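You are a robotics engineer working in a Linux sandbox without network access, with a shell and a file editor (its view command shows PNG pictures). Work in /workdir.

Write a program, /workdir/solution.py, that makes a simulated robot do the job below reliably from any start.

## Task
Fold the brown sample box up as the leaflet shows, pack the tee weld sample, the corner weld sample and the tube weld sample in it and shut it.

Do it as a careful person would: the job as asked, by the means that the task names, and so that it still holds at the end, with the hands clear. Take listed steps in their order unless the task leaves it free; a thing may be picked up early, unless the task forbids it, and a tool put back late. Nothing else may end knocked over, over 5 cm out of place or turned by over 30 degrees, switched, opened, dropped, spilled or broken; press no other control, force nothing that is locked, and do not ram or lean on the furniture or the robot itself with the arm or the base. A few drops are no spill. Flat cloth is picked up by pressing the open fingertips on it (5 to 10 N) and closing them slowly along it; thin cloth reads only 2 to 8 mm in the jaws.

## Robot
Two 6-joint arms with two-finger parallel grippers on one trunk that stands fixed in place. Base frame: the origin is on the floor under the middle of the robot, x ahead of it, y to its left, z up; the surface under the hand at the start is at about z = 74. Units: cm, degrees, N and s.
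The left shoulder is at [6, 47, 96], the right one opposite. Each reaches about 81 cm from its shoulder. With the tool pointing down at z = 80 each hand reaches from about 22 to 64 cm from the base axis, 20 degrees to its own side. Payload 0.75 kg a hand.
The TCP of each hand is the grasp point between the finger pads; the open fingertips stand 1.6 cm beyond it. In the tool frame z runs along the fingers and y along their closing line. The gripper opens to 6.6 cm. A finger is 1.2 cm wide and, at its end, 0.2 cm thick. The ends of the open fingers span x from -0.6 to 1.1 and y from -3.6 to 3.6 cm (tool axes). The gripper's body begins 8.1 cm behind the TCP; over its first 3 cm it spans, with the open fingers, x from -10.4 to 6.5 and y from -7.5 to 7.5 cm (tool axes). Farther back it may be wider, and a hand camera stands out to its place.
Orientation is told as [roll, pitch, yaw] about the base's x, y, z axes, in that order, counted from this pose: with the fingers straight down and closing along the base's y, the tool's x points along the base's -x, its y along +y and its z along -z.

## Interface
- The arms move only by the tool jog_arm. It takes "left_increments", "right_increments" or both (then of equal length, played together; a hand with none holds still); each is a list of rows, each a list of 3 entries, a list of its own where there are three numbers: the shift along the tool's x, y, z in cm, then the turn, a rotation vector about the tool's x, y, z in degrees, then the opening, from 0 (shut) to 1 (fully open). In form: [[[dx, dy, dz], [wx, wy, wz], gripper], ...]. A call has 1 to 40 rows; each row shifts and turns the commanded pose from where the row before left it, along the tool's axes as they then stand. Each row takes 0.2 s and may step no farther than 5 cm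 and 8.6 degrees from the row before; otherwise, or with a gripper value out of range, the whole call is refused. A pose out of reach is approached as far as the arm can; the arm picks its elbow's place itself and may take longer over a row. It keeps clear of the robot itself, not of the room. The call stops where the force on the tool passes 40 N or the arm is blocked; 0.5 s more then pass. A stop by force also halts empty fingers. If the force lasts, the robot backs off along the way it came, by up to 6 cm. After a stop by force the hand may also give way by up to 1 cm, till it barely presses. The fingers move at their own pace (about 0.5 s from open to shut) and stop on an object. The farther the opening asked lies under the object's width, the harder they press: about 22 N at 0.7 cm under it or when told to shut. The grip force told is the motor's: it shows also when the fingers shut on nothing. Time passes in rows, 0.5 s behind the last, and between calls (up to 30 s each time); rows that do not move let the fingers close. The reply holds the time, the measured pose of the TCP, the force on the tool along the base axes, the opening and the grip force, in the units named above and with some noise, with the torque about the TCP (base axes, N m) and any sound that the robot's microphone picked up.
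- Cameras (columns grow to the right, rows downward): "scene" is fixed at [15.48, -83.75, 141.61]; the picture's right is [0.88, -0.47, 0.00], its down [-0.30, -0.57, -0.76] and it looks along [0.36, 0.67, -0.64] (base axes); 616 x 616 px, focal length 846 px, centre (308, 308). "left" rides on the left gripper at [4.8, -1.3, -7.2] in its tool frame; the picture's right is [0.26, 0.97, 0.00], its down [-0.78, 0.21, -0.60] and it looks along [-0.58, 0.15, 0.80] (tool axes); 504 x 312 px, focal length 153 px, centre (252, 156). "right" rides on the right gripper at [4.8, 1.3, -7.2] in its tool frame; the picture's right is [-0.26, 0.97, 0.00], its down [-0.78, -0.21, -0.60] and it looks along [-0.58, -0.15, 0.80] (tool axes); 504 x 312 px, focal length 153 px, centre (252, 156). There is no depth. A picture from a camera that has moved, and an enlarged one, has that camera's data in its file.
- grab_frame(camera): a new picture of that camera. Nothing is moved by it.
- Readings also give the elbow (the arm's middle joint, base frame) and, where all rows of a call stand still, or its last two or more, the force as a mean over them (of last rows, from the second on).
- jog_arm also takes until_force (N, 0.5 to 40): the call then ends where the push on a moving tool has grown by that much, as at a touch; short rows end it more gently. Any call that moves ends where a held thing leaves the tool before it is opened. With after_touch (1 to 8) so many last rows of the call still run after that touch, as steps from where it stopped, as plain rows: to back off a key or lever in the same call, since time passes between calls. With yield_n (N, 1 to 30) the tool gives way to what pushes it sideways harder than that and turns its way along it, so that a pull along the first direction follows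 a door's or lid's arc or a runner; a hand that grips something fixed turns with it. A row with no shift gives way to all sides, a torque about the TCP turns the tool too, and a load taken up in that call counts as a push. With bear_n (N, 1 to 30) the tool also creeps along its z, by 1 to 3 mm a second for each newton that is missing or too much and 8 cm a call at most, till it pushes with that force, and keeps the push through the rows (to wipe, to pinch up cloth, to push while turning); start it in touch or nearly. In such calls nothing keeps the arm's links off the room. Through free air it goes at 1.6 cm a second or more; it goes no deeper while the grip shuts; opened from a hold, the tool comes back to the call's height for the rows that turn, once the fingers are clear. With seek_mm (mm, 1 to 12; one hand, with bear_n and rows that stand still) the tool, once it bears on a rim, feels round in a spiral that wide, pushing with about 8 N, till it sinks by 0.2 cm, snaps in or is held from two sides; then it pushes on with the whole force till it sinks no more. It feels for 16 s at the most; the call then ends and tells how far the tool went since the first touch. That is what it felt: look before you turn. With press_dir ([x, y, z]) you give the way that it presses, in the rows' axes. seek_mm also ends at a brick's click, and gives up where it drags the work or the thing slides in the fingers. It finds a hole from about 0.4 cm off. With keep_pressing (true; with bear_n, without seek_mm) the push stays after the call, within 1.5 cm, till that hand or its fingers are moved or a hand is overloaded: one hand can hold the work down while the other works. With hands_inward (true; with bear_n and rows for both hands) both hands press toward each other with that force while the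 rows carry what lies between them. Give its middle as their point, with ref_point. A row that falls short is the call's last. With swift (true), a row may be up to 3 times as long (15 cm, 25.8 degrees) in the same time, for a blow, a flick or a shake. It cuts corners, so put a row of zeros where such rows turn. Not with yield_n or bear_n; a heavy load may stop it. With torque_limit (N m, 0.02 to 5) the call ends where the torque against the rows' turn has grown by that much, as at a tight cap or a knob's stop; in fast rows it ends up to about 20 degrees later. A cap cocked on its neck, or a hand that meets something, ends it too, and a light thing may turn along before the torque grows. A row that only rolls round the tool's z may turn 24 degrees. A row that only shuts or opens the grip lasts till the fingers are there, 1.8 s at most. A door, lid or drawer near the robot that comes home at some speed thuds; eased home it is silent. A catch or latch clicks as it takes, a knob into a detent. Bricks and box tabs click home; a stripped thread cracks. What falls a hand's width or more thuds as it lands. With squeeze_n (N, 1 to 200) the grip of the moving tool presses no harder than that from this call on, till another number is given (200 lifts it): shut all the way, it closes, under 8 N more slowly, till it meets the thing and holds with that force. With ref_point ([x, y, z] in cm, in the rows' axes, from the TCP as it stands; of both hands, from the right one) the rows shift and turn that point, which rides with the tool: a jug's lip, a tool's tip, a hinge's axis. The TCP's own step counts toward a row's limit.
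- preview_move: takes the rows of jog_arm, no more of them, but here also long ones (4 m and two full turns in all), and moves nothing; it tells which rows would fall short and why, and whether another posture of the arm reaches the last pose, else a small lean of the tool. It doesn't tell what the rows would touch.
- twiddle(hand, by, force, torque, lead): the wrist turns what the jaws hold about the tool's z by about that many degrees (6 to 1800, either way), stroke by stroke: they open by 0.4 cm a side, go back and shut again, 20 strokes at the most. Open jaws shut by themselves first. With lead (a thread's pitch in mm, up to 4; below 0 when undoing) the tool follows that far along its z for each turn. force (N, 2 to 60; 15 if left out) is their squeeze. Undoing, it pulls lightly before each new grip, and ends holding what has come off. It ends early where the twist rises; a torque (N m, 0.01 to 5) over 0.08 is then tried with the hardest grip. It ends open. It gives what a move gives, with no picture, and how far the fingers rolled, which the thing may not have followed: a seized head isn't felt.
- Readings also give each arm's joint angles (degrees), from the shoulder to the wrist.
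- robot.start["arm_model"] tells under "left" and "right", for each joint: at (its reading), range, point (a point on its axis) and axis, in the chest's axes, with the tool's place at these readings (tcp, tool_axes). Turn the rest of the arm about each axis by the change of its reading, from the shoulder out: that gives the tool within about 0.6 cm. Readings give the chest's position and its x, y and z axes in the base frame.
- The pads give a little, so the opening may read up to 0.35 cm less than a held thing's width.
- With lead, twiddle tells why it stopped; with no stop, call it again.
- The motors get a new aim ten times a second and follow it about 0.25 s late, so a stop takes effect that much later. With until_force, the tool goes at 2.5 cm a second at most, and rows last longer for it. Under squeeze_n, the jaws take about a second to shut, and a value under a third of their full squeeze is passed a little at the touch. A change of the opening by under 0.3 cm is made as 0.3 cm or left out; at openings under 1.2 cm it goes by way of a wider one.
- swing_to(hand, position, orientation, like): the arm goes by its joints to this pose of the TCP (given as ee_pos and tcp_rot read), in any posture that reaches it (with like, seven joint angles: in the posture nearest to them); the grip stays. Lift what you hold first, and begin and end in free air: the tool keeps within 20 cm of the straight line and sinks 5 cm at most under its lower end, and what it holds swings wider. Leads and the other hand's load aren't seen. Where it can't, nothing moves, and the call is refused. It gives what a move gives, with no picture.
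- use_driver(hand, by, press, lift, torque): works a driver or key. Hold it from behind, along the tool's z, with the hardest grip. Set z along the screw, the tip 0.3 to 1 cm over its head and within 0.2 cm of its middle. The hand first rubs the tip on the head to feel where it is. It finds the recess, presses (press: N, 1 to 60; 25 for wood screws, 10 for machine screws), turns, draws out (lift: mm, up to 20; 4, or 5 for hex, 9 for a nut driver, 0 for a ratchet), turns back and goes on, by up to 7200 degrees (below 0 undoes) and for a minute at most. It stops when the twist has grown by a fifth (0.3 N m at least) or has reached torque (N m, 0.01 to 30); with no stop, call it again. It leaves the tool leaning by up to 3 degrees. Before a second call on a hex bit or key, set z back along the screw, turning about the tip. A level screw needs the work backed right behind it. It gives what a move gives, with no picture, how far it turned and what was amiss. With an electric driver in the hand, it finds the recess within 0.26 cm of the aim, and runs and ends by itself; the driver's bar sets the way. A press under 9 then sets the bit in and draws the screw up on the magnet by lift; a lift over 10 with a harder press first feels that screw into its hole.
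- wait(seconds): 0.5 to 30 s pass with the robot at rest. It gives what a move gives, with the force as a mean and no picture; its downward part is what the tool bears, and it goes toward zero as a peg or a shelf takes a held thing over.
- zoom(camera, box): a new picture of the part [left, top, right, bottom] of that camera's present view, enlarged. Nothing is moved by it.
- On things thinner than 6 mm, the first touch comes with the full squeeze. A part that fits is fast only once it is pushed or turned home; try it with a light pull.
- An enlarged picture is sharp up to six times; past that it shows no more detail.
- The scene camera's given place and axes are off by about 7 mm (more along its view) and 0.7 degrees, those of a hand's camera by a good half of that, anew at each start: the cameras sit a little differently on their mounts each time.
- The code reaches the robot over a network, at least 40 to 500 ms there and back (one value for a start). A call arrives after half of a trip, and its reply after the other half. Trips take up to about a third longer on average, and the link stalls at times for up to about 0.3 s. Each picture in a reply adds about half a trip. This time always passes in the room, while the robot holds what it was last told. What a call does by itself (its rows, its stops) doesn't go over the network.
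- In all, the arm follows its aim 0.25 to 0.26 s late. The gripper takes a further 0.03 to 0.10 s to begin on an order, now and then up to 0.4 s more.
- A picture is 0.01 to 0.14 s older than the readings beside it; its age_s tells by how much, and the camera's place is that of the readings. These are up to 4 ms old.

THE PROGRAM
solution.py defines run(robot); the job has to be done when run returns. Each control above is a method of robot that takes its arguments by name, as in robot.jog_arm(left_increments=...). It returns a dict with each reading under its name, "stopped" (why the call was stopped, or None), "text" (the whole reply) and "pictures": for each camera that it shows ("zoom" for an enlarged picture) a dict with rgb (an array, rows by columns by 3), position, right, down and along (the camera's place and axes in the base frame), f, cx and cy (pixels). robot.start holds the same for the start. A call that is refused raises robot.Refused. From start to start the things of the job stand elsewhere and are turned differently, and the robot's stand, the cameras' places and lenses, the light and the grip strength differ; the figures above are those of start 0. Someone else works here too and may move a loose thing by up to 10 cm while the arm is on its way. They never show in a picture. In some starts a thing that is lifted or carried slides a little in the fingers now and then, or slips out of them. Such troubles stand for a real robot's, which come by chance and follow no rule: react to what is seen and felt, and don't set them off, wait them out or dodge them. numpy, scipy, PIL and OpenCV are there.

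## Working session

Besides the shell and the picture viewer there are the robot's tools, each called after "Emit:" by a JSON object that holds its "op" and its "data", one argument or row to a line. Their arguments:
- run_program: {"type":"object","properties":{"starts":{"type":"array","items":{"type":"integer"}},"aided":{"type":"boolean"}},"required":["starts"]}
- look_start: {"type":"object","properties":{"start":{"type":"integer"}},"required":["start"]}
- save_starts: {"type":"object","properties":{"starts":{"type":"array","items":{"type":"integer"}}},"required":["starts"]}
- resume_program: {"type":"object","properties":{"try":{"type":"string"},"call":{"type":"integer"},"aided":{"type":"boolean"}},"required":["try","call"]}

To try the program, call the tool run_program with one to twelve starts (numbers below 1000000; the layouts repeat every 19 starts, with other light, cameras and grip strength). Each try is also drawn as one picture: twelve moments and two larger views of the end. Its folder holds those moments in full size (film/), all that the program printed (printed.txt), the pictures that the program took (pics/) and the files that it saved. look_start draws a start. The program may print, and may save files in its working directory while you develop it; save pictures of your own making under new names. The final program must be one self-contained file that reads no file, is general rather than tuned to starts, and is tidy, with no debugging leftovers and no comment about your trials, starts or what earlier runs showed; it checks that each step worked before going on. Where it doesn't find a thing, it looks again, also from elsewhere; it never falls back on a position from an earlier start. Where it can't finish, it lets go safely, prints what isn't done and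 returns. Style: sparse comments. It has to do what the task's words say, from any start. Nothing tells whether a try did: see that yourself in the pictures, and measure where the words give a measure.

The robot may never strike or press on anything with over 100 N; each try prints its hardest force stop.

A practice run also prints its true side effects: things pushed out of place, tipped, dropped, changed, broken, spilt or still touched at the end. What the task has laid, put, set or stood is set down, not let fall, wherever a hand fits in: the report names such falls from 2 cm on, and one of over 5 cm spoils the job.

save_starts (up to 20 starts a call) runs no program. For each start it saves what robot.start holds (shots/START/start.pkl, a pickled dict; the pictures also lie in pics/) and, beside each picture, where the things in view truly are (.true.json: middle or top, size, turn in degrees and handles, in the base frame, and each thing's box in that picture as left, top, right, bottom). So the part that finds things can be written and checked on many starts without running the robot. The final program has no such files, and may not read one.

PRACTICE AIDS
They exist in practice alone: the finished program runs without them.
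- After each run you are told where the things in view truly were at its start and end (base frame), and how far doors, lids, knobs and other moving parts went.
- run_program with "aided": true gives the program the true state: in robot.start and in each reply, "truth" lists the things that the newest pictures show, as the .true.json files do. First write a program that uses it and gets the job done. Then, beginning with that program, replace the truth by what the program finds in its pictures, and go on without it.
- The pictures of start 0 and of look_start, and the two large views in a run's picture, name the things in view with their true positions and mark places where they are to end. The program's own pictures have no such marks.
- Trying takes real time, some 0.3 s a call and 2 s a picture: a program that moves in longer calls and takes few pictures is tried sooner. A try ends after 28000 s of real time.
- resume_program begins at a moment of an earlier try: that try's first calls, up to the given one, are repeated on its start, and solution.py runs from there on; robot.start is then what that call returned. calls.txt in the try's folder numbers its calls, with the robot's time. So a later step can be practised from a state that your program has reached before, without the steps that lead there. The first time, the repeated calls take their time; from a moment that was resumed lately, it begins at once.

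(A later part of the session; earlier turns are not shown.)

```bash
cd /workdir && cat src/e_job.py
```

```text
# ---------------------------------------------------------------- moving about and looking

OTHER = {'left': 'right', 'right': 'left'}
NO_PUSH = (0, 0, 0)


def tool(facing, lean=0., towards=0.):
    """Fingers down with the hand's camera on the side `facing`, the hand then leant over `towards`; both are bearings."""
    return turn(vec(-sin(towards), cos(towards), 0) * lean) @ rz(facing + 180) @ DOWN


def lowest(R):
    """How far a corner of the shut fingertips hangs below their middle."""
    return 0.5 * abs(R[2, 0]) + 0.2 * abs(R[2, 1])


def apart(a, b):
    """The least gap between two sets of balls, over any leading axes."""
    far = (a[..., :3]**2).sum(-1)[..., None] + (b[..., :3]**2).sum(-1)[..., None, :] - 2 * a[..., :3] @ b[..., :3].swapaxes(-1, -2)
    return (np.sqrt(np.maximum(far, 0)) - a[..., 3:] - b[..., None, :, 3]).min((-1, -2), initial=99)


def as_balls(points, radius=0.3):
    return np.concatenate([points, np.full((*points.shape[:-1], 1), radius)], -1)


def in_step(free):
    """The quickest way through a table of which steps of two routes may be held at once, or None."""
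    ways = {(0, 0): [(0, 0)]}
    for i, j in np.argwhere(free):
        before = [ways[k] for k in ((i - 1, j - 1), (i - 1, j), (i, j - 1)) if k in ways]
        if before:
            ways[i, j] = min(before, key=len) + [(i, j)]
    return ways.get((free.shape[0] - 1, free.shape[1] - 1))


def any_angle(name, low, high):
    return [{name: a} for a in range(low, high + 1, 8)]


class Ways:
    """All kinds of a hand's way through waypoints (p, R, opening, push) in the box's axes, and what each kind costs.
    check picks the waypoints to try for room; card gives, for each of them, points of card that go along."""

    def __init__(self, way, cost, *choices, check=slice(None), card=np.zeros((1, 0, 3))):
        self.way, self.kinds, self.card = way, list(product(*choices)), card
        self.cost = np.array([cost(*kind) for kind in self.kinds], float)
        ways = [way(*kind) for kind in self.kinds]
        self.p, self.R, self.grip, self.push = (np.array([[point[i] for point in way] for way in ways], float)[:, check] for i in range(4))


def tip_holds(spots, away):
    """The shut fingertips press the card on the table."""
    def way(spot, lean, towards, facing):
        R = tool(away + towards + facing, lean, away + towards)
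        return [(vec(*spot, 2 * HALF_CARD + lowest(R) + z), R, 0, -force * UP) for z, force in ((5, 0), (1, 0), (0, 0), (0, 16))]

    return Ways(way, lambda spot, lean, towards, facing: 0.005 * lean - 0.3 * cos(facing),
                spots, (12, 26, 40), range(-90, 91, 30), range(0, 360, 45), check=slice(-1, None))


def watch_way(side, distance, facing, lean):
    return [(MIDDLE + bearing(side) * distance + UP * 16, tool(side + facing, lean, side), 1, NO_PUSH)]


WATCHES = Ways(watch_way, lambda side, distance, facing, lean: distance / 16 - lean / 60 + 0.3 * (facing == 0),
               range(0, 360, 30), (15, 22, 29, 38), (0, 70, -70), (0, 18))


class Bench:
    def __init__(self, robot):
        self.robot, self.rig, self.rng = robot, Rig(robot), np.random.default_rng(0)
        self.box = self.anchor = self.holding = self.scene = None
        self.leaflet, self.table, self.sightings, self.surveyed = np.zeros((0, 4)), None, [], []
        self.samples, self.places, self.doubts, self.locked = {}, {}, [], []
        self.whim, self.press = 0, 7

    def inland(self, points):
        """How far points lie within the table's edges."""
        return -(points[..., :2] @ self.table[:, :2].T + self.table[:, 2]).max(-1)

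    def room(self, bodies):
        """Clearance of an arm from the table, the robot's stand and the leaflet."""
        (x, y, z, radius), foot = np.moveaxis(bodies, -1, 0), self.rig['left'].shoulder
        stand = np.hypot(np.maximum(x - 17.5, 0), np.maximum(z - 83.5, 0)) - radius
        post = np.hypot(np.hypot(x - foot[0], np.abs(y) - foot[1]), np.maximum(z - foot[2] - 2, 0)) - 10.5 - radius
        return np.min([stand.min((-1, -2)), post[..., :len(HAND_BALLS)].min((-1, -2)), (z - radius)[..., 0, 6:].min(-1) - TABLE,
                       apart(bodies[..., 0, :, :], self.leaflet)], 0)

    def card_balls(self, box=None, above=-1):
        points = (box or self.box).spots() if self.box else np.zeros((0, 3))
        return as_balls(points[points[:, 2] > TABLE + above])

    def postures(self, hand, ways):
        """The kinds of a way that a hand can take, the arm's balls along each, and the margin that each leaves."""
        arm, B = self.rig[hand], self.box.axes
        q = arm.solve(self.box.world(ways.p), B @ ways.R)
        ease = arm.ease(q).min(1) * (np.abs(np.diff(q, axis=1)) < (120, 120, 120, 60, 120, 120)).all((1, 2))
        kinds = np.flatnonzero(ease > 0)
        q, push = q[kinds], ways.push[kinds] @ B.T
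        bodies, ease = arm.bodies(q, ways.grip[kinds], push), np.minimum(ease[kinds], arm.ease(arm.commanded(q, push)).min(1) + 2)
        backing = np.where(push[..., 2] < -5, self.inland(self.box.world(ways.p[kinds])) - 1, 99)
        beside = apart(bodies[:, :, 0, 6:], as_balls(self.box.world(ways.card)))
        room = np.concatenate([self.room(some) for some in np.array_split(bodies, len(bodies) // 60 + 1)])
        margins = np.min([ease / 4, room.min(1), backing.min(1), beside.min(1)], 0)
        return kinds[margins > 0], bodies[margins > 0], margins[margins > 0]

    def share(self, ways, holds=None, touching=False):
        """The margin, the working hand, the kind of its way and that of the other hand's hold, at their best; or None."""
        best, choice = -np.inf, None
        for hand in HANDS:
            kinds, swept, margins = self.postures(hand, ways)
            costs = ways.cost[kinds] - 0.1 * np.minimum(margins, 6) + self.whim * self.rng.random(len(kinds))
            margins, spots, rooms, prices = np.minimum(margins, 3), [0], np.array([3]), 0
            if holds and len(kinds):
                spots, held, rooms = self.postures(OTHER[hand], holds)
                held, prices = held[:, -1], holds.cost[spots] + self.whim * self.rng.random(len(spots))
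                if not touching:
                    rooms = np.min([rooms] + [apart(held[:, 0], card) + spare for card, spare in (
                        (self.card_balls(above=1), 1.5), (self.card_balls(above=6), 0.7), (as_balls(self.box.world(ways.card.reshape(-1, 3))), -3))], 0)
                if self.holding and self.holding[0] != hand:
                    p, R = self.holding[1][-1][:2]
                    prices = prices - ((length(holds.p[spots, -1] - p) < 0.01) & (np.abs(holds.R[spots, -1] - R).max((1, 2)) < 0.01))
            for i in np.argsort(costs - margins)[:10 * bool(len(spots))]:
                least = np.minimum(rooms, margins[i])
                if holds and (least - prices).max() - costs[i] > best:
                    least = np.minimum(least, apart(held, np.concatenate(swept[i], 1)).min(1))
                scores = np.where(least > 0, least - prices - costs[i], -np.inf)
                k = scores.argmax()
                if scores[k] > best:
                    best, choice = scores[k], (least[k], hand, ways.kinds[kinds[i]], holds and holds.kinds[spots[k]])
        return choice

    def agree(self, *plan):
        choice = self.share(*plan)
        if not choice:
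            raise Cramped(*plan)
        note('share', choice)
        return choice[1:]

    def route(self, arm, p, R, rise, back):
        """Joint angles along a way that goes up and out to the arm's own side, across by the joints, and back down."""
        def leg(p, R, near):
            top = vec(*p[:2], max(p[2], TABLE + rise))
            return [arm.ik(point, R, near) for point in [p] + [top] * int(top[2] > p[2]) + [top + vec(0, arm.side * back, 0)] * (back > 0)]

        knots = leg(*arm.goal, arm.q + arm.offset) + leg(p, R, arm.solve(p, R))[::-1]
        if any(q is None for q in knots):
            return None
        route = knots[:1]
        for a, b in zip(knots, knots[1:]):
            P, Q = arm.fk(np.linspace(a, b, 5))
            n = max(length(np.diff(P, axis=0)).max(), length(turn_of(Q[:-1].swapaxes(1, 2) @ Q[1:])).max() / 3.5)
            route += list(np.linspace(a, b, int(np.ceil(n)) + 1)[1:])
        return np.array(route)

    def routes(self, hand, goal, card):
        """A hand's routes that keep clear of the room and the card, with the arm's balls along them."""
        arm, found = self.rig[hand], []
        if goal is None:
            return [([None], arm.bodies(arm.q + arm.offset, arm.grip, arm.push)[None])]
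        for back in (0, 7, 15):
            clear = []
            for rise in (0, 7, 10, 14, 19, 25):
                route = self.route(arm, *goal[:2], rise, back) if len(clear) < 2 else None
                if route is not None:
                    balls = arm.bodies(route, max(arm.grip, goal[2]))
                    gaps = np.c_[self.room(balls) - 1, apart(balls[:, 0], card) - 1, balls[:, 0, 0, 2] - TABLE - 5, arm.ease(route) / 4 - 1]
                    if (gaps > np.minimum(np.minimum(gaps[0], gaps[-1]), 0.5) - 0.4).all():
                        clear.append((route, balls))
            found += clear
        return found

    def travel(self, **goals):
        """Takes hands through free air to (p, R, opening), given in the base frame."""
        card, best = self.card_balls(), None
        pairs = product(*[self.routes(h, goals.get(h), card) for h in HANDS])
        for (left, a), (right, b) in sorted(pairs, key=lambda pair: max(len(route) for route, _ in pair)):
            if best is None or max(len(left), len(right)) < len(best):
                gaps = apart(a[:, None], b).min(-1)
                steps = in_step(gaps > min(2.5, gaps[0, 0] - 0.3, gaps[-1, -1] - 0.3))
                if steps and (best is None or len(steps) < len(best)):
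                    best = [{'left': left[i], 'right': right[j]} for i, j in steps]
        if best is None:
            raise Trouble('there is no free way for the hands')
        self.rig.play({h: [(*self.rig[h].fk(step[h]), goals[h][2], np.zeros(3)) for step in best[1:] or best] for h in goals}, free=True, swift=True)

    def aside(self, hand):
        side = self.rig[hand].side
        return vec(28, 32 * side, TABLE + 20), tool(80 * side), 1

    def reach(self, **goals):
        """Like travel, but where no way is free the hands draw back first."""
        try:
            self.travel(**goals)
        except Trouble as trouble:
            if 'free way' not in str(trouble):
                raise
            self.travel(**{h: self.aside(h) for h in goals})
            self.travel(**goals)

    def hover(self, **goals):
        self.reach(**{h: (self.box.world(p), self.box.axes @ R, grip) for h, (p, R, grip, *_) in goals.items()})

    def go(self, step=1.5, spin=6., free=False, rest=0, gently=False, **ways):
        """Moves hands through waypoints (p, R, opening, push) given in the box's axes; None keeps a value."""
        B = self.box.axes
        maps = (self.box.world, lambda R: B @ R, float, lambda f: B @ vec(*f))
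        ways = {h: [[None if v is None else f(v) for v, f in zip(point, maps)] for point in (way if isinstance(way, list) else [way])]
                for h, way in ways.items()}
        self.rig.move(ways, step, spin, free, rest, gently=gently)
        if self.anchor:  # the card goes along with the fingertip that holds it down
            hand, before = self.anchor
            self.anchor = (hand, self.rig[hand].pose()[0])
            self.box = Box(self.box.place + (self.anchor[1] - before) * [1, 1, 0], self.box.angles)

    def tip(self, hand):
        return self.box.local(self.rig[hand].pose()[0])

    def view(self, camera):
        arm = self.rig.arms.get(camera)
        view = View(self.robot.grab_frame(camera=camera)['pictures'][camera], arm)
        view.eye, view.axes = view.pose(arm.mount, arm.offset) if arm else self.scene or view.given
        return view

    def relook(self, hoped=()):
        """Finds the box afresh, with those angles that the step in hand has left in doubt. Gives how far off it was."""
        views, expected = [self.view(camera) for camera in (*HANDS, 'scene')], self.box.bent(dict(hoped))
        slack = [any_angle(name, int(a) - 48, int(a) + 24) for name, a in expected.angles.items() if abs(a) > 10 and name not in self.locked]
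        for wide, doubts in ((False, self.doubts), (True, self.doubts), (True, self.doubts + slack)):
            box = search_box(views, expected) if wide else expected
            doubted = {name for options in doubts for option in options for name in option}
            for reaches in ((14, 8), (6, 3, 2)):
                for options in doubts:
                    box = likeliest(views, [box] + [box.bent(option) for option in options])
                loose = {k: 8 if k in doubted else 2 for k in CREASES if (box.angles[k] or k in doubted) and k not in self.locked}
                box, matched, missed = place_box(views, box, loose, reaches=reaches)
            looked(self, views, box, matched, missed, wide)
            if matched > 50 and missed < 0.4 * matched:
                self.box, self.doubts = box, []
                return box.off(expected.place)
        raise Trouble('the box is not to be seen as it should be')

    def let_go(self):
        if self.holding:
            hand, hold = self.holding
            shift = (self.tip(hand) - hold[-1][0]) * [1, 1, 0]
            self.anchor = self.holding = None
            self.go(**{hand: [(p + shift, *rest) for p, *rest in hold[-2::-1]]})

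    def set_up(self, ways, holds=WATCHES):
        """Shares out a step, brings one hand to its start and the other to hold or watch, and looks again."""
        hand, kind, grip = self.agree(ways, holds)
        other, start, hold = OTHER[hand], ways.way(*kind)[0], holds.way(*grip)
        if self.holding and self.holding[0] == other and all(map(np.allclose, self.holding[1][-1], hold[-1])):
            try:
                self.hover(**{hand: start})
            except Trouble:
                self.let_go()
        else:
            self.let_go()
        if not self.holding:
            self.hover(**{hand: start, other: hold[0]})
        if self.relook() > 2:
            raise Trouble('the box has moved')
        if len(hold) > 1 and not self.holding:
            self.go(**{other: hold[1]}, free=True)
            self.anchor, self.holding = (other, self.rig[other].pose()[0]), (other, hold)
            self.go(**{other: hold[2:]}, step=0.5)
        return hand, *kind

    def withdraw(self):
        """Eases off, lets go of whatever the jaws hold and takes the hands up and away."""
        self.anchor = self.holding = self.rig.carrying = None
        for h, arm in self.rig.arms.items():
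            p, R = arm.pose()
            if p[2] < TABLE + 15:
                grip = min(1, arm.gap / SPAN + 0.3) if arm.grip < 0.1 and arm.gap > 0.12 else arm.grip
                try:
                    self.rig.move({h: [(p, R, None, np.zeros(3)), (None, None, grip), (), (p - 3 * R[:, 2],), (p - 3 * R[:, 2] + 4 * UP,)]})
                except Trouble:
                    continue
        self.travel(**{h: self.aside(h) for h in HANDS})
        if self.rig.adrift:
            self.rig.restate()

    def recover(self):
        """Draws back after trouble and finds the box again; if that fails it stays in doubt."""
        self.doubts = self.doubts or [[]]
        for step in (self.withdraw, self.relook):
            try:
                step()
            except Trouble as trouble:
                note('TROUBLE in recovery', trouble)
                continue


class Surveyor(Bench):
    def sight(self, view, box):
        """Corrects a view's pose by the flat blank. Gives how surely, or None if the blank isn't where it should be."""
        pose = (view.eye, view.axes)
        _, cover, matched, missed = place_camera(view, box)
        if matched > 50 and missed < 0.12 * matched:
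            return cover
        view.eye, view.axes = pose

    def find_blank(self, views):
        best = (100, None)
        for box in blank_guesses(views):
            score = 0
            for view in views:
                pose = (view.eye, view.axes)
                _, _, matched, missed = place_camera(view, box)
                view.eye, view.axes = pose
                score += max(matched - 2 * missed, 0)
            best = max(best, (score, box), key=lambda b: b[0])
        return best[1]

    def find_things(self):
        """Finds the flat blank and the leaflet, from other places too if need be."""
        views = [View(self.robot.start['pictures'][camera], self.rig.arms.get(camera)) for camera in ('scene', *HANDS)]
        for x, y, facing in ((28, 32, 80), (28, 14, 0), (30, 36, 150), (28, 32, 80)):
            self.box = self.find_blank(views)
            if self.box:
                for view in views:
                    self.sight(view, self.box)
                self.leaflet = find_leaflet(views)
                if len(self.leaflet):
                    return
            self.travel(**{h: (vec(x, y * arm.side, TABLE + 27), tool(facing * arm.side), 1) for h, arm in self.rig.arms.items()})
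            views = [self.view(camera) for camera in ('scene', *HANDS)]
        if not self.box:
            raise Trouble('could not find the blank')

    def outlooks(self, hand, count):
        """Postures from which a hand's camera sees much of the blank, unlike each other and in a short round."""
        arm, draw = self.rig[hand], partial(self.rng.uniform, size=1500)
        R = np.array(list(map(tool, draw(-110, 110) + 90 * arm.side, draw(0, 35), draw(0, 360))))
        p = self.box.world(MIDDLE) + np.outer(draw(8, 18), UP) + rz(90 * arm.side + draw(-70, 70))[..., 0] * draw(0, 28)[:, None]
        q = arm.solve(p, R)
        fit = np.flatnonzero((arm.ease(q) > 10) & (self.room(arm.bodies(np.nan_to_num(q), 1)) > 3))
        if len(fit) < count:
            raise Trouble('the %s hand cannot look at the blank' % hand)
        rim = self.box.world(np.concatenate([panel.corners for panel in PANELS.values()]))
        d = (rim - (p + R @ arm.camera[0])[:, None]) @ R @ arm.camera[1]
        u, v = np.moveaxis(d[..., :2] / np.maximum(d[..., 2:], 0.1), -1, 0)
        seen = (np.abs(u) < 1.55) & (v > -0.97) & ((v < -0.3) | (np.abs(u) < 0.3) & (v < 0.5))
        fit = sorted(fit, key=lambda i: -(seen[i] / np.maximum(length(d[i]), 22)).sum())[:max(len(fit) // 4, count)]
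        chosen = fit[:1]
        while len(chosen) < count:
            chosen.append(max(fit, key=lambda i: length((q[chosen] - q[i]) * [2, 2, 2, 1, 1, 0.5]).min()))
        return [(p[i], R[i], 1) for i in sorted(chosen, key=lambda i: q[i, 5], reverse=bool(q[chosen, 5].mean() < arm.q[5]))]

    def survey(self, count):
        """Looks at the flat blank from several sides, which also tells how the arms and cameras truly sit."""
        before, sightings = self.view('scene'), []
        for h in HANDS:
            for i, goal in enumerate(self.outlooks(h, count)):
                self.reach(**{h: goal}, **({} if i else {OTHER[h]: self.aside(OTHER[h])}))
                view = self.view(h)
                sightings.append((view, self.sight(view, self.box), len(self.surveyed)))
        self.travel(**{h: self.aside(h) for h in HANDS})
        after = self.view('scene')
        changed = (before.kind * after.kind < 0).sum() / max(after.card.sum(), 1)
        sightings = [s for s in sightings if s[1] is not None]
        note('survey', len(sightings), changed)
        if changed > 0.02 or any(sum(s[0].arm.name == h for s in sightings) < count / 2 for h in HANDS):
            return None
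        self.sightings += sightings
        self.surveyed = calibrate(self.rig.arms, self.sightings, self.surveyed + [self.box])
        self.box, views = self.surveyed[-1], [view for view, _, _ in sightings]
        for arm in self.rig.arms.values():
            arm.goal = arm.pose()
        for view in views:
            view.eye, view.axes = view.pose(view.arm.mount, view.arm.offset)
        place_camera(after, self.box, 1.2, 1.2)
        self.scene = (after.eye, after.axes)
        return views + [after] + [self.view(h) for h in HANDS]

    def take_stock(self, count):
        for _ in range(4):
            try:
                views = self.survey(count)
                if views:
                    return views
            except Trouble as trouble:
                note('TROUBLE survey', trouble)
                self.recover()
                self.doubts = []
            self.box = self.find_blank([self.view(camera) for camera in ('scene', *HANDS)]) or self.box
        raise Trouble('could not get a steady look at the blank')

    def spot_samples(self, views, near=None):
        """Notes the samples that the views show on the table, or near a place."""
        allowed = (self.inland(GRID) > 0) & (length(GRID[..., :2]) < 80) & (gap_to(self.leaflet, GRID) > 5)
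        found = find_samples(views, self.box, allowed & (near is None or length(GRID[..., :2] - near[:2]) < 16), self.samples)
        for name, place in found.items():
            for other, old in list(self.samples.items()):
                if other not in found and length(old[:2] - place[:2]) < 2.5:
                    self.samples[other] = self.samples.get(name)
            self.samples = {k: v for k, v in self.samples.items() if v is not None}
        self.samples.update(found)
        spotted(self, views, found)
        return found
```

```bash
cd /workdir && cat src/d_sight.py && cat src/c_box.py
```

```text
# ---------------------------------------------------------------- pictures

FINGER_EDGES = [[(0.96, 3.27, 1.61), (1.52, 4.31, -1.)], [(0.96, 3.27, 1.61), (-0.06, 3.27, 1.61)],
                [(-0.06, 3.27, 1.61), (-0.96, 3.51, -1.)]]
TEAL = vec(-0.42, 0, 0.03)


def balanced(rgb):
    """A picture without its colour cast, which the table top gives away."""
    some = rgb[::3, ::3].reshape(-1, 3)
    some = some[some.sum(1) > 150] + 1.
    tints, usual = np.log(some / some[:, 1:2]), TEAL
    for spread in (0.2, 0.12):
        usual = np.median(np.r_[tints[length(tints - usual) < spread], [usual] * 100], 0)
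    return (rgb * np.exp(TEAL - usual)).astype(np.float32)


def sample(image, uv, order=1):
    return map_coordinates(image, [uv[..., 1] - 0.5, uv[..., 0] - 0.5], order=order)


class View:
    """A picture, sorted into card and table, with the pose that its camera is believed to have."""

    def __init__(self, picture, arm=None):
        self.f, self.centre, self.arm = picture['f'], vec(picture['cx'], picture['cy']), arm
        self.eye = vec(*picture['position'])
        self.axes = np.stack([picture['right'], picture['down'], picture['along']], 1)
        self.given = (self.eye, self.axes)
        if arm:
            p, R = arm.told
            self.q, self.gap = arm.q, arm.gap
            self.given = ((self.eye - p) @ R - TIP, R.T @ self.axes)
        self.rgb = balanced(picture['rgb'])
        r, g, b = cv2.split(cv2.GaussianBlur(self.rgb, (0, 0), 0.7))
        total = r + g + b + 1
        self.card = (r - b > 0.1 * total) & (r > g) & (g > b) & (r > 45)
        self.table = (g - r > 0.06 * total) & (b - r > 0.05 * total) & (total > 90)
        self.brown = self.card & (r - b > 0.15 * total)
        self.paper = (r >= b - 0.02 * total) & (r - b < 0.12 * total) & (total > 270)
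        tints = (((g + b) / 2 - r) / total, self.table), ((r - b) / total, self.card)
        self.ground = np.max([tint / np.median(np.r_[tint[mask], [0.2] * 200]) * 2.5 - 0.9 for tint, mask in tints], 0).clip(0, 1).astype(np.float32)
        self.kind = self.card.astype(np.float32) - self.table
        self.tone = self.rgb[..., 0] - 0.3 * self.rgb[..., 2]

    def pose(self, mount, offset=None):
        eye, axes_ = self.given[0] + mount[:3], turn(mount[3:]) @ self.given[1]
        if self.arm:
            p, R = self.arm.fk(self.q + offset)
            eye, axes_ = p + R @ eye, R @ axes_
        return eye, axes_

    def project(self, points, pose=None):
        eye, axes_ = pose or (self.eye, self.axes)
        d = (points - eye) @ axes_
        return self.centre + self.f * d[..., :2] / np.maximum(d[..., 2:], 0.01)

    def rays(self, uv):
        return np.c_[(uv - self.centre) / self.f, np.ones(len(uv))] @ self.axes.T

    def shows(self, uv, margin=0):
        return ((uv > margin) & (uv < vec(*self.card.shape[::-1]) - margin)).all(-1)

    def agreement(self, frames):
        """How many more pixels show card than table where the panels would be."""
        mask = np.zeros(self.kind.shape, np.uint8)
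        for name, (R, t) in frames.items():
            corners = PANELS[name].corners @ R.T + t
            if ((corners - self.eye) @ self.axes[:, 2]).min() > 1:
                cv2.fillConvexPoly(mask, self.project(corners).astype(np.int32), 1)
        return self.kind[mask > 0].sum()

    def outline(self, frames):
        """Rim points that should stand out against the table: panel index, flat point, pixel, outward normal and pixels per cm."""
        index, flat, here, beside, out, seen = [], [], [], [], [], []
        for i, (name, (R, t)) in enumerate(frames.items()):
            rim, normals = PANELS[name].rim, PANELS[name].rim_normals
            along = np.cross(UP, normals)
            away = np.cross(along, rim - (self.eye - t) @ R)
            away *= np.sign((away * normals).sum(1))[:, None]
            points = rim + np.outer(np.sign(away[:, 2]), UP * HALF_CARD)
            index += [i] * len(rim)
            flat.append(points)
            seen.append(points @ R.T + t - self.eye)
            for store, p in ((here, points), (beside, points + 0.01 * along), (out, points + 1e-3 * away)):
                store.append(self.project(p @ R.T + t))
        index, flat, uv = np.array(index), np.concatenate(flat), np.concatenate(here)
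        n = (np.concatenate(beside) - uv)[:, ::-1] * [1, -1]
        n *= (np.sign((n * (np.concatenate(out) - uv)).sum(1)) / (np.linalg.norm(n, axis=1) + 1e-9))[:, None]
        seen = np.concatenate(seen)
        keep = self.shows(uv, 4) & (seen[:, 2] < -0.15 * length(seen))
        for step in (0.5, 3.5):
            keep[keep] = np.isinf(card_depth(frames, self.eye, self.rays(uv[keep] + step * n[keep])))
        return index[keep], flat[keep], uv[keep], n[keep], self.f / (seen[keep] @ self.axes[:, 2])

    def edges(self, uv, n, reach):
        """The nearest step from card to table along each normal: how far off, and whether there is one."""
        s = np.arange(-reach - 3, reach + 3.1, 0.5)
        line = uv[:, None] + n[:, None] * s[:, None]
        kind, tone = sample(self.kind, line, 0), sample(self.tone, line)
        drop = np.maximum(tone[:, 5:-7] - tone[:, 7:-5], 0) * (kind[:, 1:-11] > 0) * (kind[:, 11:-1] < 0)
        s = s[6:-6]
        nearest = s[np.where(drop > 4, np.abs(s), np.inf).argmin(1)]
        drop = drop * (np.abs(s - nearest[:, None]) < 3.1)
        weight = np.maximum(drop - 0.6 * drop.max(1, initial=0)[:, None], 0)
        return weight @ s / (weight.sum(1) + 1e-9), drop.max(1, initial=0) > 4


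def align(views, model, spread, reaches):
    """Fits model(x) -> (box, camera poses) to the outlines. Gives x, its covariance, and outline points matched and missed."""
    x, spread = np.zeros(len(spread)), np.array(spread, float)
    for reach in reaches:
        box, poses = model(x)
        frames, pairs = box.frames(), []
        for view, pose in zip(views, poses):
            view.eye, view.axes = pose
            index, flat, uv, n, _ = view.outline(frames)
            off, found = view.edges(uv, n, reach)
            pairs.append((index[found], flat[found], (uv + n * off[:, None])[found], n[found]))
        scale = max(0.5, reach / 5)

        def misses(x):
            box, poses = model(x)
            R, t = map(np.array, zip(*box.frames().values()))
            return np.concatenate([((view.project(np.einsum('nij,nj->ni', R[index], flat) + t[index], pose) - uv) * n).sum(1)
                                   for view, pose, (index, flat, uv, n) in zip(views, poses, pairs)])

        for _ in range(3):
            miss = misses(x)
            weight = 1 / (scale**2 + miss**2) / 4
            J = np.array([misses(x + 1e-3 * e) - miss for e in np.eye(len(x))]).T * 1e3
            cover = np.linalg.inv(J.T * weight @ J + np.diag(spread**-2))
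            x = x - cover @ (J.T * weight @ miss + x / spread**2)
    box, poses = model(x)
    frames, matched, missed = box.frames(), 0, 0
    for view, pose in zip(views, poses):
        view.eye, view.axes = pose
        _, _, uv, n, scale = view.outline(frames)
        off, found = view.edges(uv, n, 2)
        step = n * np.maximum(3, 0.35 * scale)[:, None]
        matched += (found & (np.abs(off) < 1.2)).sum()
        missed += ((sample(view.kind, uv - step, 0) < 0) | (sample(view.kind, uv + step, 0) > 0)).sum()
    return x, cover, matched, missed


def place_camera(view, box, shift=2., twist=4., reaches=(40, 25, 15, 8, 4, 2, 2)):
    eye, axes_ = view.eye, view.axes
    return align([view], lambda x: (box, [(eye + x[:3], turn(x[3:]) @ axes_)]), [shift] * 3 + [twist] * 3, reaches)


def place_box(views, box, loose=(), shift=1., reaches=(16, 8, 4, 2, 2)):
    """The box as the views show it; loose tells how many degrees each uncertain crease may be off."""
    loose, poses = dict(loose), [(view.eye, view.axes) for view in views]

    def model(x):
        return Box(box.place + x[:3], {**box.angles, **{k: box.angles[k] + d for k, d in zip(loose, x[3:])}}), poses

    x, cover, matched, missed = align(views, model, [shift, shift, 4 * shift, *loose.values()], reaches)
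    return model(x)[0], matched, missed


def likeliest(views, boxes):
    """The box that covers the card best; the first one unless another is clearly better."""
    scores = np.array([sum(view.agreement(frames) for view in views) for frames in map(Box.frames, boxes)])
    changes = [sum(abs(a - boxes[0].angles[k]) for k, a in box.angles.items()) for box in boxes]
    return boxes[np.argmax(scores - 2 * np.array(changes))]


def search_box(views, box):
    for step, count, twist in ((3, 4, 15), (1, 2, 5)):
        shifts = step * np.arange(-count, count + 1)
        box = likeliest(views, [Box(box.place + d, box.angles) for d in product(shifts, shifts, twist * np.arange(-2, 3))])
    return box


GRID = np.stack(np.meshgrid(np.arange(0, 110, 0.5), np.arange(-75, 75, 0.5), [TABLE], indexing='ij'), -1)[:, :, 0]


def from_above(view, image, height=0.):
    return sample(image.astype(np.float32), view.project(GRID + UP * height))


def table_sides(views):
    """Unit normals and distances of the lines that bound the table, as far as it has been seen."""
    votes = []
    for view in views:
        tints = view.rgb / (view.rgb.sum(-1, keepdims=True) + 1)
        usual = np.median(np.r_[tints[view.table], [[0.2, 0.4, 0.4]]], 0)
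        alike = view.table & (length(tints - usual) < 0.45 * length(usual - 1 / 3))
        unlike = ~view.table & ~view.card & (view.rgb.sum(-1) > 200)
        near = length(GRID - view.eye) < 3.5 * (view.eye[2] - TABLE)
        votes.append([from_above(view, kind) * near for kind in (alike, unlike)])
    alike, unlike = np.sum(votes, 0)
    seen = cv2.morphologyEx(((alike > 1.5) & (alike > unlike)).astype(np.uint8), cv2.MORPH_OPEN, np.ones((5, 5)))
    _, labels, stats, _ = cv2.connectedComponentsWithStats(seen)
    return ConvexHull(GRID[(seen > 0) & (stats[labels, cv2.CC_STAT_AREA] > 400)][:, :2]).equations


def blank_guesses(views):
    """The likeliest place of the flat blank, and the likeliest with the lid the other way."""
    seen = sum(from_above(view, view.kind) for view in views)
    seen = np.pad(np.clip(seen, -1, 1), 54)
    cells = np.stack(np.meshgrid(*[np.arange(-54, 55) / 2] * 2, [0.], indexing='ij'), -1)[:, :, 0]
    guesses = []
    for yaw in range(0, 360, 4):
        shape = sum(panel.holds(cells @ rz(yaw)) for panel in PANELS.values()).clip(0, 1).astype(np.float32)
        score = cv2.matchTemplate(seen, 2 * shape - cv2.dilate(shape, np.ones((11, 11))), cv2.TM_CCORR)
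        guesses.append((score.max(), *GRID[np.unravel_index(score.argmax(), score.shape)][:2], wrap(yaw)))
    best = max(guesses)
    return [Box(g[1:]) for g in (best, max(g for g in guesses if abs(wrap(g[3] - best[3])) > 120))]


def find_leaflet(views):
    """Balls that cover the leaflet's board, known by its two large drawings and its foot on the table."""
    across = np.arange(-20.5, 21, 0.5)
    drawn = (np.abs(across + 9.7) < 5) | (np.abs(across - 10.4) < 5)
    rows = [('table', 0, -1.2, across), ('paper', 0, 0.9, across), ('brown', 4, 2.3, across[drawn]), ('paper', 4, 2.3, across[~drawn])]
    maps = [np.pad(np.max([from_above(v, getattr(v, kind), z) for v in views], 0), 44) for kind, z, _, _ in rows]
    best = (0.,)
    for yaw in range(-180, 1, 3):
        score = 1
        for seen, (_, _, back, line) in zip(maps, rows):
            cells = np.round(2 * np.c_[line, np.full(len(line), back)] @ rz(yaw)[:2, :2].T).astype(int) + 44
            kernel = np.zeros((89, 89), np.float32)
            kernel[tuple(cells.T)] = 1
            score = score * cv2.matchTemplate(seen, kernel / kernel.sum(), cv2.TM_CCORR)
        best = max(best, (score.max(), *GRID[np.unravel_index(score.argmax(), score.shape)], yaw))
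    note('leaflet', np.round(best, 2))
    if best[0] < 0.15:
        return np.zeros((0, 4))
    face = np.array([(a, 0.5 * b + 2, 0.866 * b - 1) for a in np.linspace(-19, 19, 11) for b in np.linspace(1, 28, 8)])
    return np.c_[vec(*best[1:4]) + face @ rz(best[4]).T, np.full(len(face), 3.3)]


SAMPLES = {'tee': (3, 2, 0), 'corner': (3, 1.6, 1.45), 'tube': (2, 2, 0)}


def sample_parts(name):
    """The corners of a sample's plate and of its upright part."""
    a, b, y = SAMPLES[name]
    upright = rz(np.arange(0, 360, 20))[..., 0] * 1.3 if name == 'tube' else np.array(list(product((-a, a), (y - 0.15, y + 0.15), [0])))
    return np.array(list(product((-a, a), (-b, b), (0, 0.3)))), np.r_[upright, upright + 2 * UP]


def sample_pattern(eye, name, yaw):
    """Weights, a millimetre apart on the table, that reward table or card round the sample's shape and punish them within."""
    shape = np.zeros((121, 121), np.uint8)
    for part, value in zip(sample_parts(name), (3, 1)):
        corners = part @ rz(-yaw)
        flat = (eye + (corners - eye) * eye[2] / (eye[2] - corners[:, 2:]))[:, 1::-1]
        cv2.fillConvexPoly(shape, cv2.convexHull(np.round(160 * (flat + 6)).astype(np.int32)), value, shift=4)
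    within = cv2.erode(shape, np.ones((3, 3))).astype(np.float32)
    around = (cv2.dilate(shape, np.ones((9, 9))) > 0) & (shape == 0)
    return (around / around.sum() - 2 * within / within.sum()).astype(np.float32)


def fit_sample(views, name, spot):
    """How well a sample matches the views near a spot, near 1 at best, and its place."""
    place, cells = vec(*spot[:2], 0), np.moveaxis(np.mgrid[-80:81, -80:81, :1][..., 0], 0, -1) / 10
    for twists in (np.arange(0, {'tee': 180, 'corner': 360, 'tube': 90}[name], 10), np.arange(-8, 9, 2)):
        origin = vec(*place[:2], TABLE)
        patches = [sample(view.ground, view.project(origin + cells)) for view in views]
        match = np.mean([[cv2.matchTemplate(patch, sample_pattern(view.eye - origin, name, place[2] + twist), cv2.TM_CCORR)
                          for twist in twists] for view, patch in zip(views, patches)], 0)
        k, i, j = np.unravel_index(match.argmax(), match.shape)
        place = place + (i / 10 - 2, j / 10 - 2, twists[k])
    return match.max(), name, place


def find_samples(views, box, allowed, known):
    """The places of the samples that the views show, within the allowed cells of the grid."""
    radius = length(np.mgrid[-10:11, -10:11].T / 2)
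    disc, ring = ((k / k.sum()).astype(np.float32) for k in (radius < 1.6, (radius > 4) & (radius < 5)))
    maps = [from_above(view, view.ground, 0.5) for view in views]
    hints = np.array([(1 - cv2.filter2D(m, -1, disc))**3 * cv2.filter2D(m, -1, ring) for m in maps])
    hint, found, frames = np.sort(hints, 0)[-3:].mean(0) * allowed, {}, box.frames()
    for _ in range(7):
        cell = np.unravel_index(hint.argmax(), hint.shape)
        if hint[cell] < 0.1:
            break
        spot = GRID[cell] + UP
        hint[length(GRID - GRID[cell]) < 3.5] = 0
        clear = [(h, v) for h, v in zip(hints[:, cell[0], cell[1]], views)
                 if v.shows(v.project(spot), 12) and card_depth(frames, v.eye, (spot - v.eye)[None])[0] > 1]
        chosen = [v for _, v in sorted(clear, key=lambda c: -c[0] * c[1].f / length(spot - c[1].eye))[:4]]
        if chosen:
            fits = [fit_sample(chosen, name, spot[:2]) for name in SAMPLES]
            match, name, place = max(fits, key=lambda f: f[0] + 0.1 * (f[1] in known and length(known[f[1]][:2] - spot[:2]) < 2.5))
            if match > 0.42: note('   sample?', spot[:2], len(chosen), name, place, vec(*[f[0] for f in fits]))
            if match > found.get(name, (0.5,))[0]:
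                found[name] = (match, place)
    return {name: place for name, (_, place) in found.items()}


def finger_edges(views):
    """Points on the edges of the open fingers: where they are on the hand, their pixels and normals."""
    view = views[0]
    image = np.median([v.rgb[..., 1] for v in views], 0)
    ends = np.array([np.multiply(edge, [1, s, 1]) - TIP for s in (1, -1) for edge in FINGER_EDGES])
    points = ends[:, :1] + np.linspace(0.2, 0.7, 8)[:, None] * (ends[:, 1:] - ends[:, :1])
    inside = np.repeat([[(0.35, 3.6 * s, 0.3) - TIP] for s in (1, -1)], 3, 0)
    best = None
    for rise in np.arange(-1.2, 1.3, 0.2):
        pose = (view.given[0] + view.given[1][:, 2] * rise, view.given[1])
        uv = view.project(points, pose)
        n = np.array([unit(line[-1] - line[0])[::-1] * [1, -1] for line in uv])[:, None]
        n = n * np.sign(((uv - view.project(inside, pose)) * n).sum(-1))[..., None]
        shifts = np.stack(np.meshgrid(*[np.arange(-26, 27.)] * 2), -1).reshape(-1, 1, 1, 2)
        score = (sample(image, uv + shifts + 1.5 * n) - sample(image, uv + shifts - 1.5 * n)).clip(-40, 40).mean((1, 2))
        if best is None or score.max() > best[0]:
            best = (score.max(), uv + shifts[score.argmax()], n)
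    _, uv, n = best
    s = np.arange(-3, 3.1, 0.25)
    line = sample(image, uv[..., None, :] + n[..., None, :] * s[:, None])
    rise = line[..., 4:] - line[..., :-4]
    weight = np.maximum(rise - 0.6 * rise.max(-1, keepdims=True), 1e-9)
    return points, uv + n * (weight @ s[2:-2] / weight.sum(-1))[..., None], n


def calibrate(arms, sightings, boxes):
    """Joint offsets, camera mounts and the blank's places from (view, covariance, index of the place) sightings."""
    fingers = {h: finger_edges([v for v, _, _ in sightings if v.arm is arms[h] and v.gap > 6.4]) for h in HANDS}
    first = {h: next(v for v, _, _ in sightings if v.arm is arms[h]) for h in HANDS}
    noise = np.diag([0.08] * 3 + [0.2] * 3)**2
    whiten = [np.linalg.cholesky(np.linalg.inv(cover + noise)).T for _, cover, _ in sightings]
    spread = np.tile([2.5] * 6 + [0.5] * 3 + [0.4] * 3, 2)

    def misses(x):
        own = dict(zip(HANDS, x[:24].reshape(2, 2, 6)))
        out = [x[:24] / spread]
        for (view, _, k), W in zip(sightings, whiten):
            box, (offset, mount) = Box(boxes[k].place + x[24 + 3 * k:27 + 3 * k]), own[view.arm.name]
            eye, axes_ = view.pose(mount, offset)
            out.append(W @ np.r_[boxes[k].world(box.local(eye)) - view.eye, turn_of(boxes[k].axes @ box.axes.T @ axes_ @ view.axes.T)])
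        for h, (points, uv, n) in fingers.items():
            view, mount = first[h], own[h][1]
            out.append(((view.project(points, (view.given[0] + mount[:3], turn(mount[3:]) @ view.given[1])) - uv) * n).sum(-1).ravel() / 2)
        return np.concatenate(out)

    fit = least_squares(misses, np.zeros(24 + 3 * len(boxes)), loss='soft_l1', f_scale=1.5)
    for h, (offset, mount) in zip(HANDS, fit.x[:24].reshape(2, 2, 6)):
        arms[h].offset, arms[h].mount = offset, mount
    note('calibrated', fit.cost, 'of', len(fit.fun), fit.x)
    return [Box(box.place + d) for box, d in zip(boxes, fit.x[24:].reshape(-1, 3))]


# ---------------------------------------------------------------- the box

TABLE = 74.0
HALF_CARD = 0.15
SIDE_X, SIDE_END, EAR_Y, WALL_Y, HEIGHT = 9.15, 13.05, 5.32, 5.65, 3.91
TOP_Y, INNER_Y, INNER_END = 9.56, 10.24, 13.81
WING_X, WING_END, FLAP_Y, FLAP_END = 8.77, 11.83, 19.87, 22.9
MIDDLE = vec(0, 4, 0)


def mirrored(half):
    return half + [(-x, y) for x, y in half[::-1]]


def blank_panels():
    """Per panel: parent, direction away from its crease, the crease's distance, outline on the flat blank."""
    panels = {
        'base': (None, (0, -1), -WALL_Y, mirrored([(SIDE_X, -WALL_Y), (SIDE_X, WALL_Y)])),
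        'front': ('base', (0, -1), WALL_Y, mirrored([(9.27, -TOP_Y), (9.27, -6.18), (SIDE_X, -WALL_Y)])),
        'top': ('front', (0, -1), TOP_Y, mirrored([(8.85, -INNER_Y), (8.85, -TOP_Y)])),
        'inner': ('top', (0, -1), INNER_Y, mirrored([(8.56, -INNER_END), (8.85, -INNER_Y)])),
        'back': (None, (0, 1), WALL_Y, mirrored([(SIDE_X, WALL_Y), (SIDE_X, TOP_Y)])),
        'lid': ('back', (0, 1), TOP_Y, mirrored([(WING_X, TOP_Y), (WING_X, FLAP_Y)])),
        'flap': ('lid', (0, 1), FLAP_Y, mirrored([(8.2, FLAP_Y), (7.08, FLAP_END)]))}
    for s in (1, -1):
        for name, parent, away, crease, outline in (
                ('side', 'base', (s, 0), SIDE_X, [(SIDE_X, -5.33), (SIDE_END, -5.33), (SIDE_END, 5.33), (SIDE_X, 5.33)]),
                ('front ear', ('side', s), (0, -1), EAR_Y,
                 [(9.47, -10.27), (11.82, -10.27), (12.85, -8.28), (12.85, -EAR_Y), (9.47, -EAR_Y)]),
                ('back ear', ('side', s), (0, 1), EAR_Y, [(9.48, EAR_Y), (12.85, EAR_Y), (12.85, 7.95), (11.87, 9.9), (9.48, 9.9)]),
                ('tab', 'inner', None, 0, [(3.46, -14.11), (6.57, -14.11), (6.75, -INNER_END), (3.29, -INNER_END)]),
                ('wing', 'lid', (s, 0), WING_X, [(WING_X, 10.15), (9.35, 10.3), (9.97, 10.71), (10.61, 11.42), (11.23, 12.32),
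                                                 (WING_END, 13.56), (WING_END, 17.94), (WING_X, 19.13)])):
            panels[name, s] = (parent, away, crease, [(s * x, y) for x, y in outline][::s])
    return panels


class Panel:
    def __init__(self, parent, away, crease, outline):
        self.parent, self.away = parent, away and vec(*away, 0)
        self.pivot = away and self.away * crease + UP * HALF_CARD
        self.corners = np.c_[outline, np.full(len(outline), HALF_CARD)]
        sides = np.roll(self.corners, -1, 0) - self.corners
        self.normals = np.array([unit(np.cross(d, UP)) for d in sides])
        counts = (np.linalg.norm(sides, axis=1) / 0.4).astype(int)
        self.rim = np.array([a + d * (i + 0.5) / n for a, d, n in zip(self.corners, sides, counts) for i in range(n)])
        self.rim_normals = np.repeat(self.normals, counts, 0)
        middle = self.corners.mean(0)
        self.spots = np.r_[self.rim[::4], (self.rim[::10] + middle) / 2, [middle]]

    def holds(self, points):
        return (points @ self.normals.T < (self.corners * self.normals).sum(1)).all(-1)


PANELS = {name: Panel(*data) for name, data in blank_panels().items()}
CREASES = [name for name, panel in PANELS.items() if panel.away is not None]


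class Box:
    """Place (x, y, yaw) and crease angles. Its own axes: X along the long side, Y towards the lid.
    The angles of the base and the back wall both count from the table, about the crease between them."""

    def __init__(self, place, angles=()):
        self.place = np.array(place, float)
        self.angles = {**dict.fromkeys(CREASES, 0.), **dict(angles)}
        self.origin, self.axes = vec(*self.place[:2], TABLE), rz(self.place[2])

    def bent(self, angles):
        return Box(self.place, {**self.angles, **angles})

    def world(self, p):
        return self.origin + np.asarray(p, float) @ self.axes.T

    def spots(self):
        return np.concatenate([PANELS[name].spots @ R.T + t for name, (R, t) in self.frames().items()])

    def off(self, place):
        """How far the box is from a place, with three degrees counting as a centimetre."""
        return max(length(self.place[:2] - place[:2]), abs(wrap(self.place[2] - place[2])) / 3)

    def towards(self, place, share):
        """The box part of the way to a place, turning about the middle of the blank."""
        a, b = self.world(MIDDLE), Box(place).world(MIDDLE)
        return centred(a + (b - a) * share, self.place[2] + wrap(place[2] - self.place[2]) * share).bent(self.angles)

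    def local(self, p):
        return (np.asarray(p, float) - self.origin) @ self.axes

    def frames(self):
        frames = {None: (self.axes, self.origin)}
        for name, panel in PANELS.items():
            R, t = frames[panel.parent]
            if self.angles.get(name):
                Q = turn(np.cross(panel.away, UP) * self.angles[name])
                R, t = R @ Q, t + R @ (panel.pivot - Q @ panel.pivot)
            frames[name] = (R, t)
        del frames[None]
        return frames


def centred(middle, yaw):
    return Box((*(middle - rz(yaw) @ MIDDLE)[:2], yaw))


def card_depth(frames, eye, rays):
    """How far along each ray the nearest panel lies."""
    depth = np.full(len(rays), np.inf)
    for name, (R, t) in frames.items():
        o, d = (eye - t) @ R, rays @ R
        far = (HALF_CARD - o[2]) / np.where(np.abs(d[:, 2]) < 1e-6, 1e-6, d[:, 2])
        depth = np.where((far > 0) & (far < depth) & PANELS[name].holds(o + d * far[:, None]), far, depth)
    return depth
```

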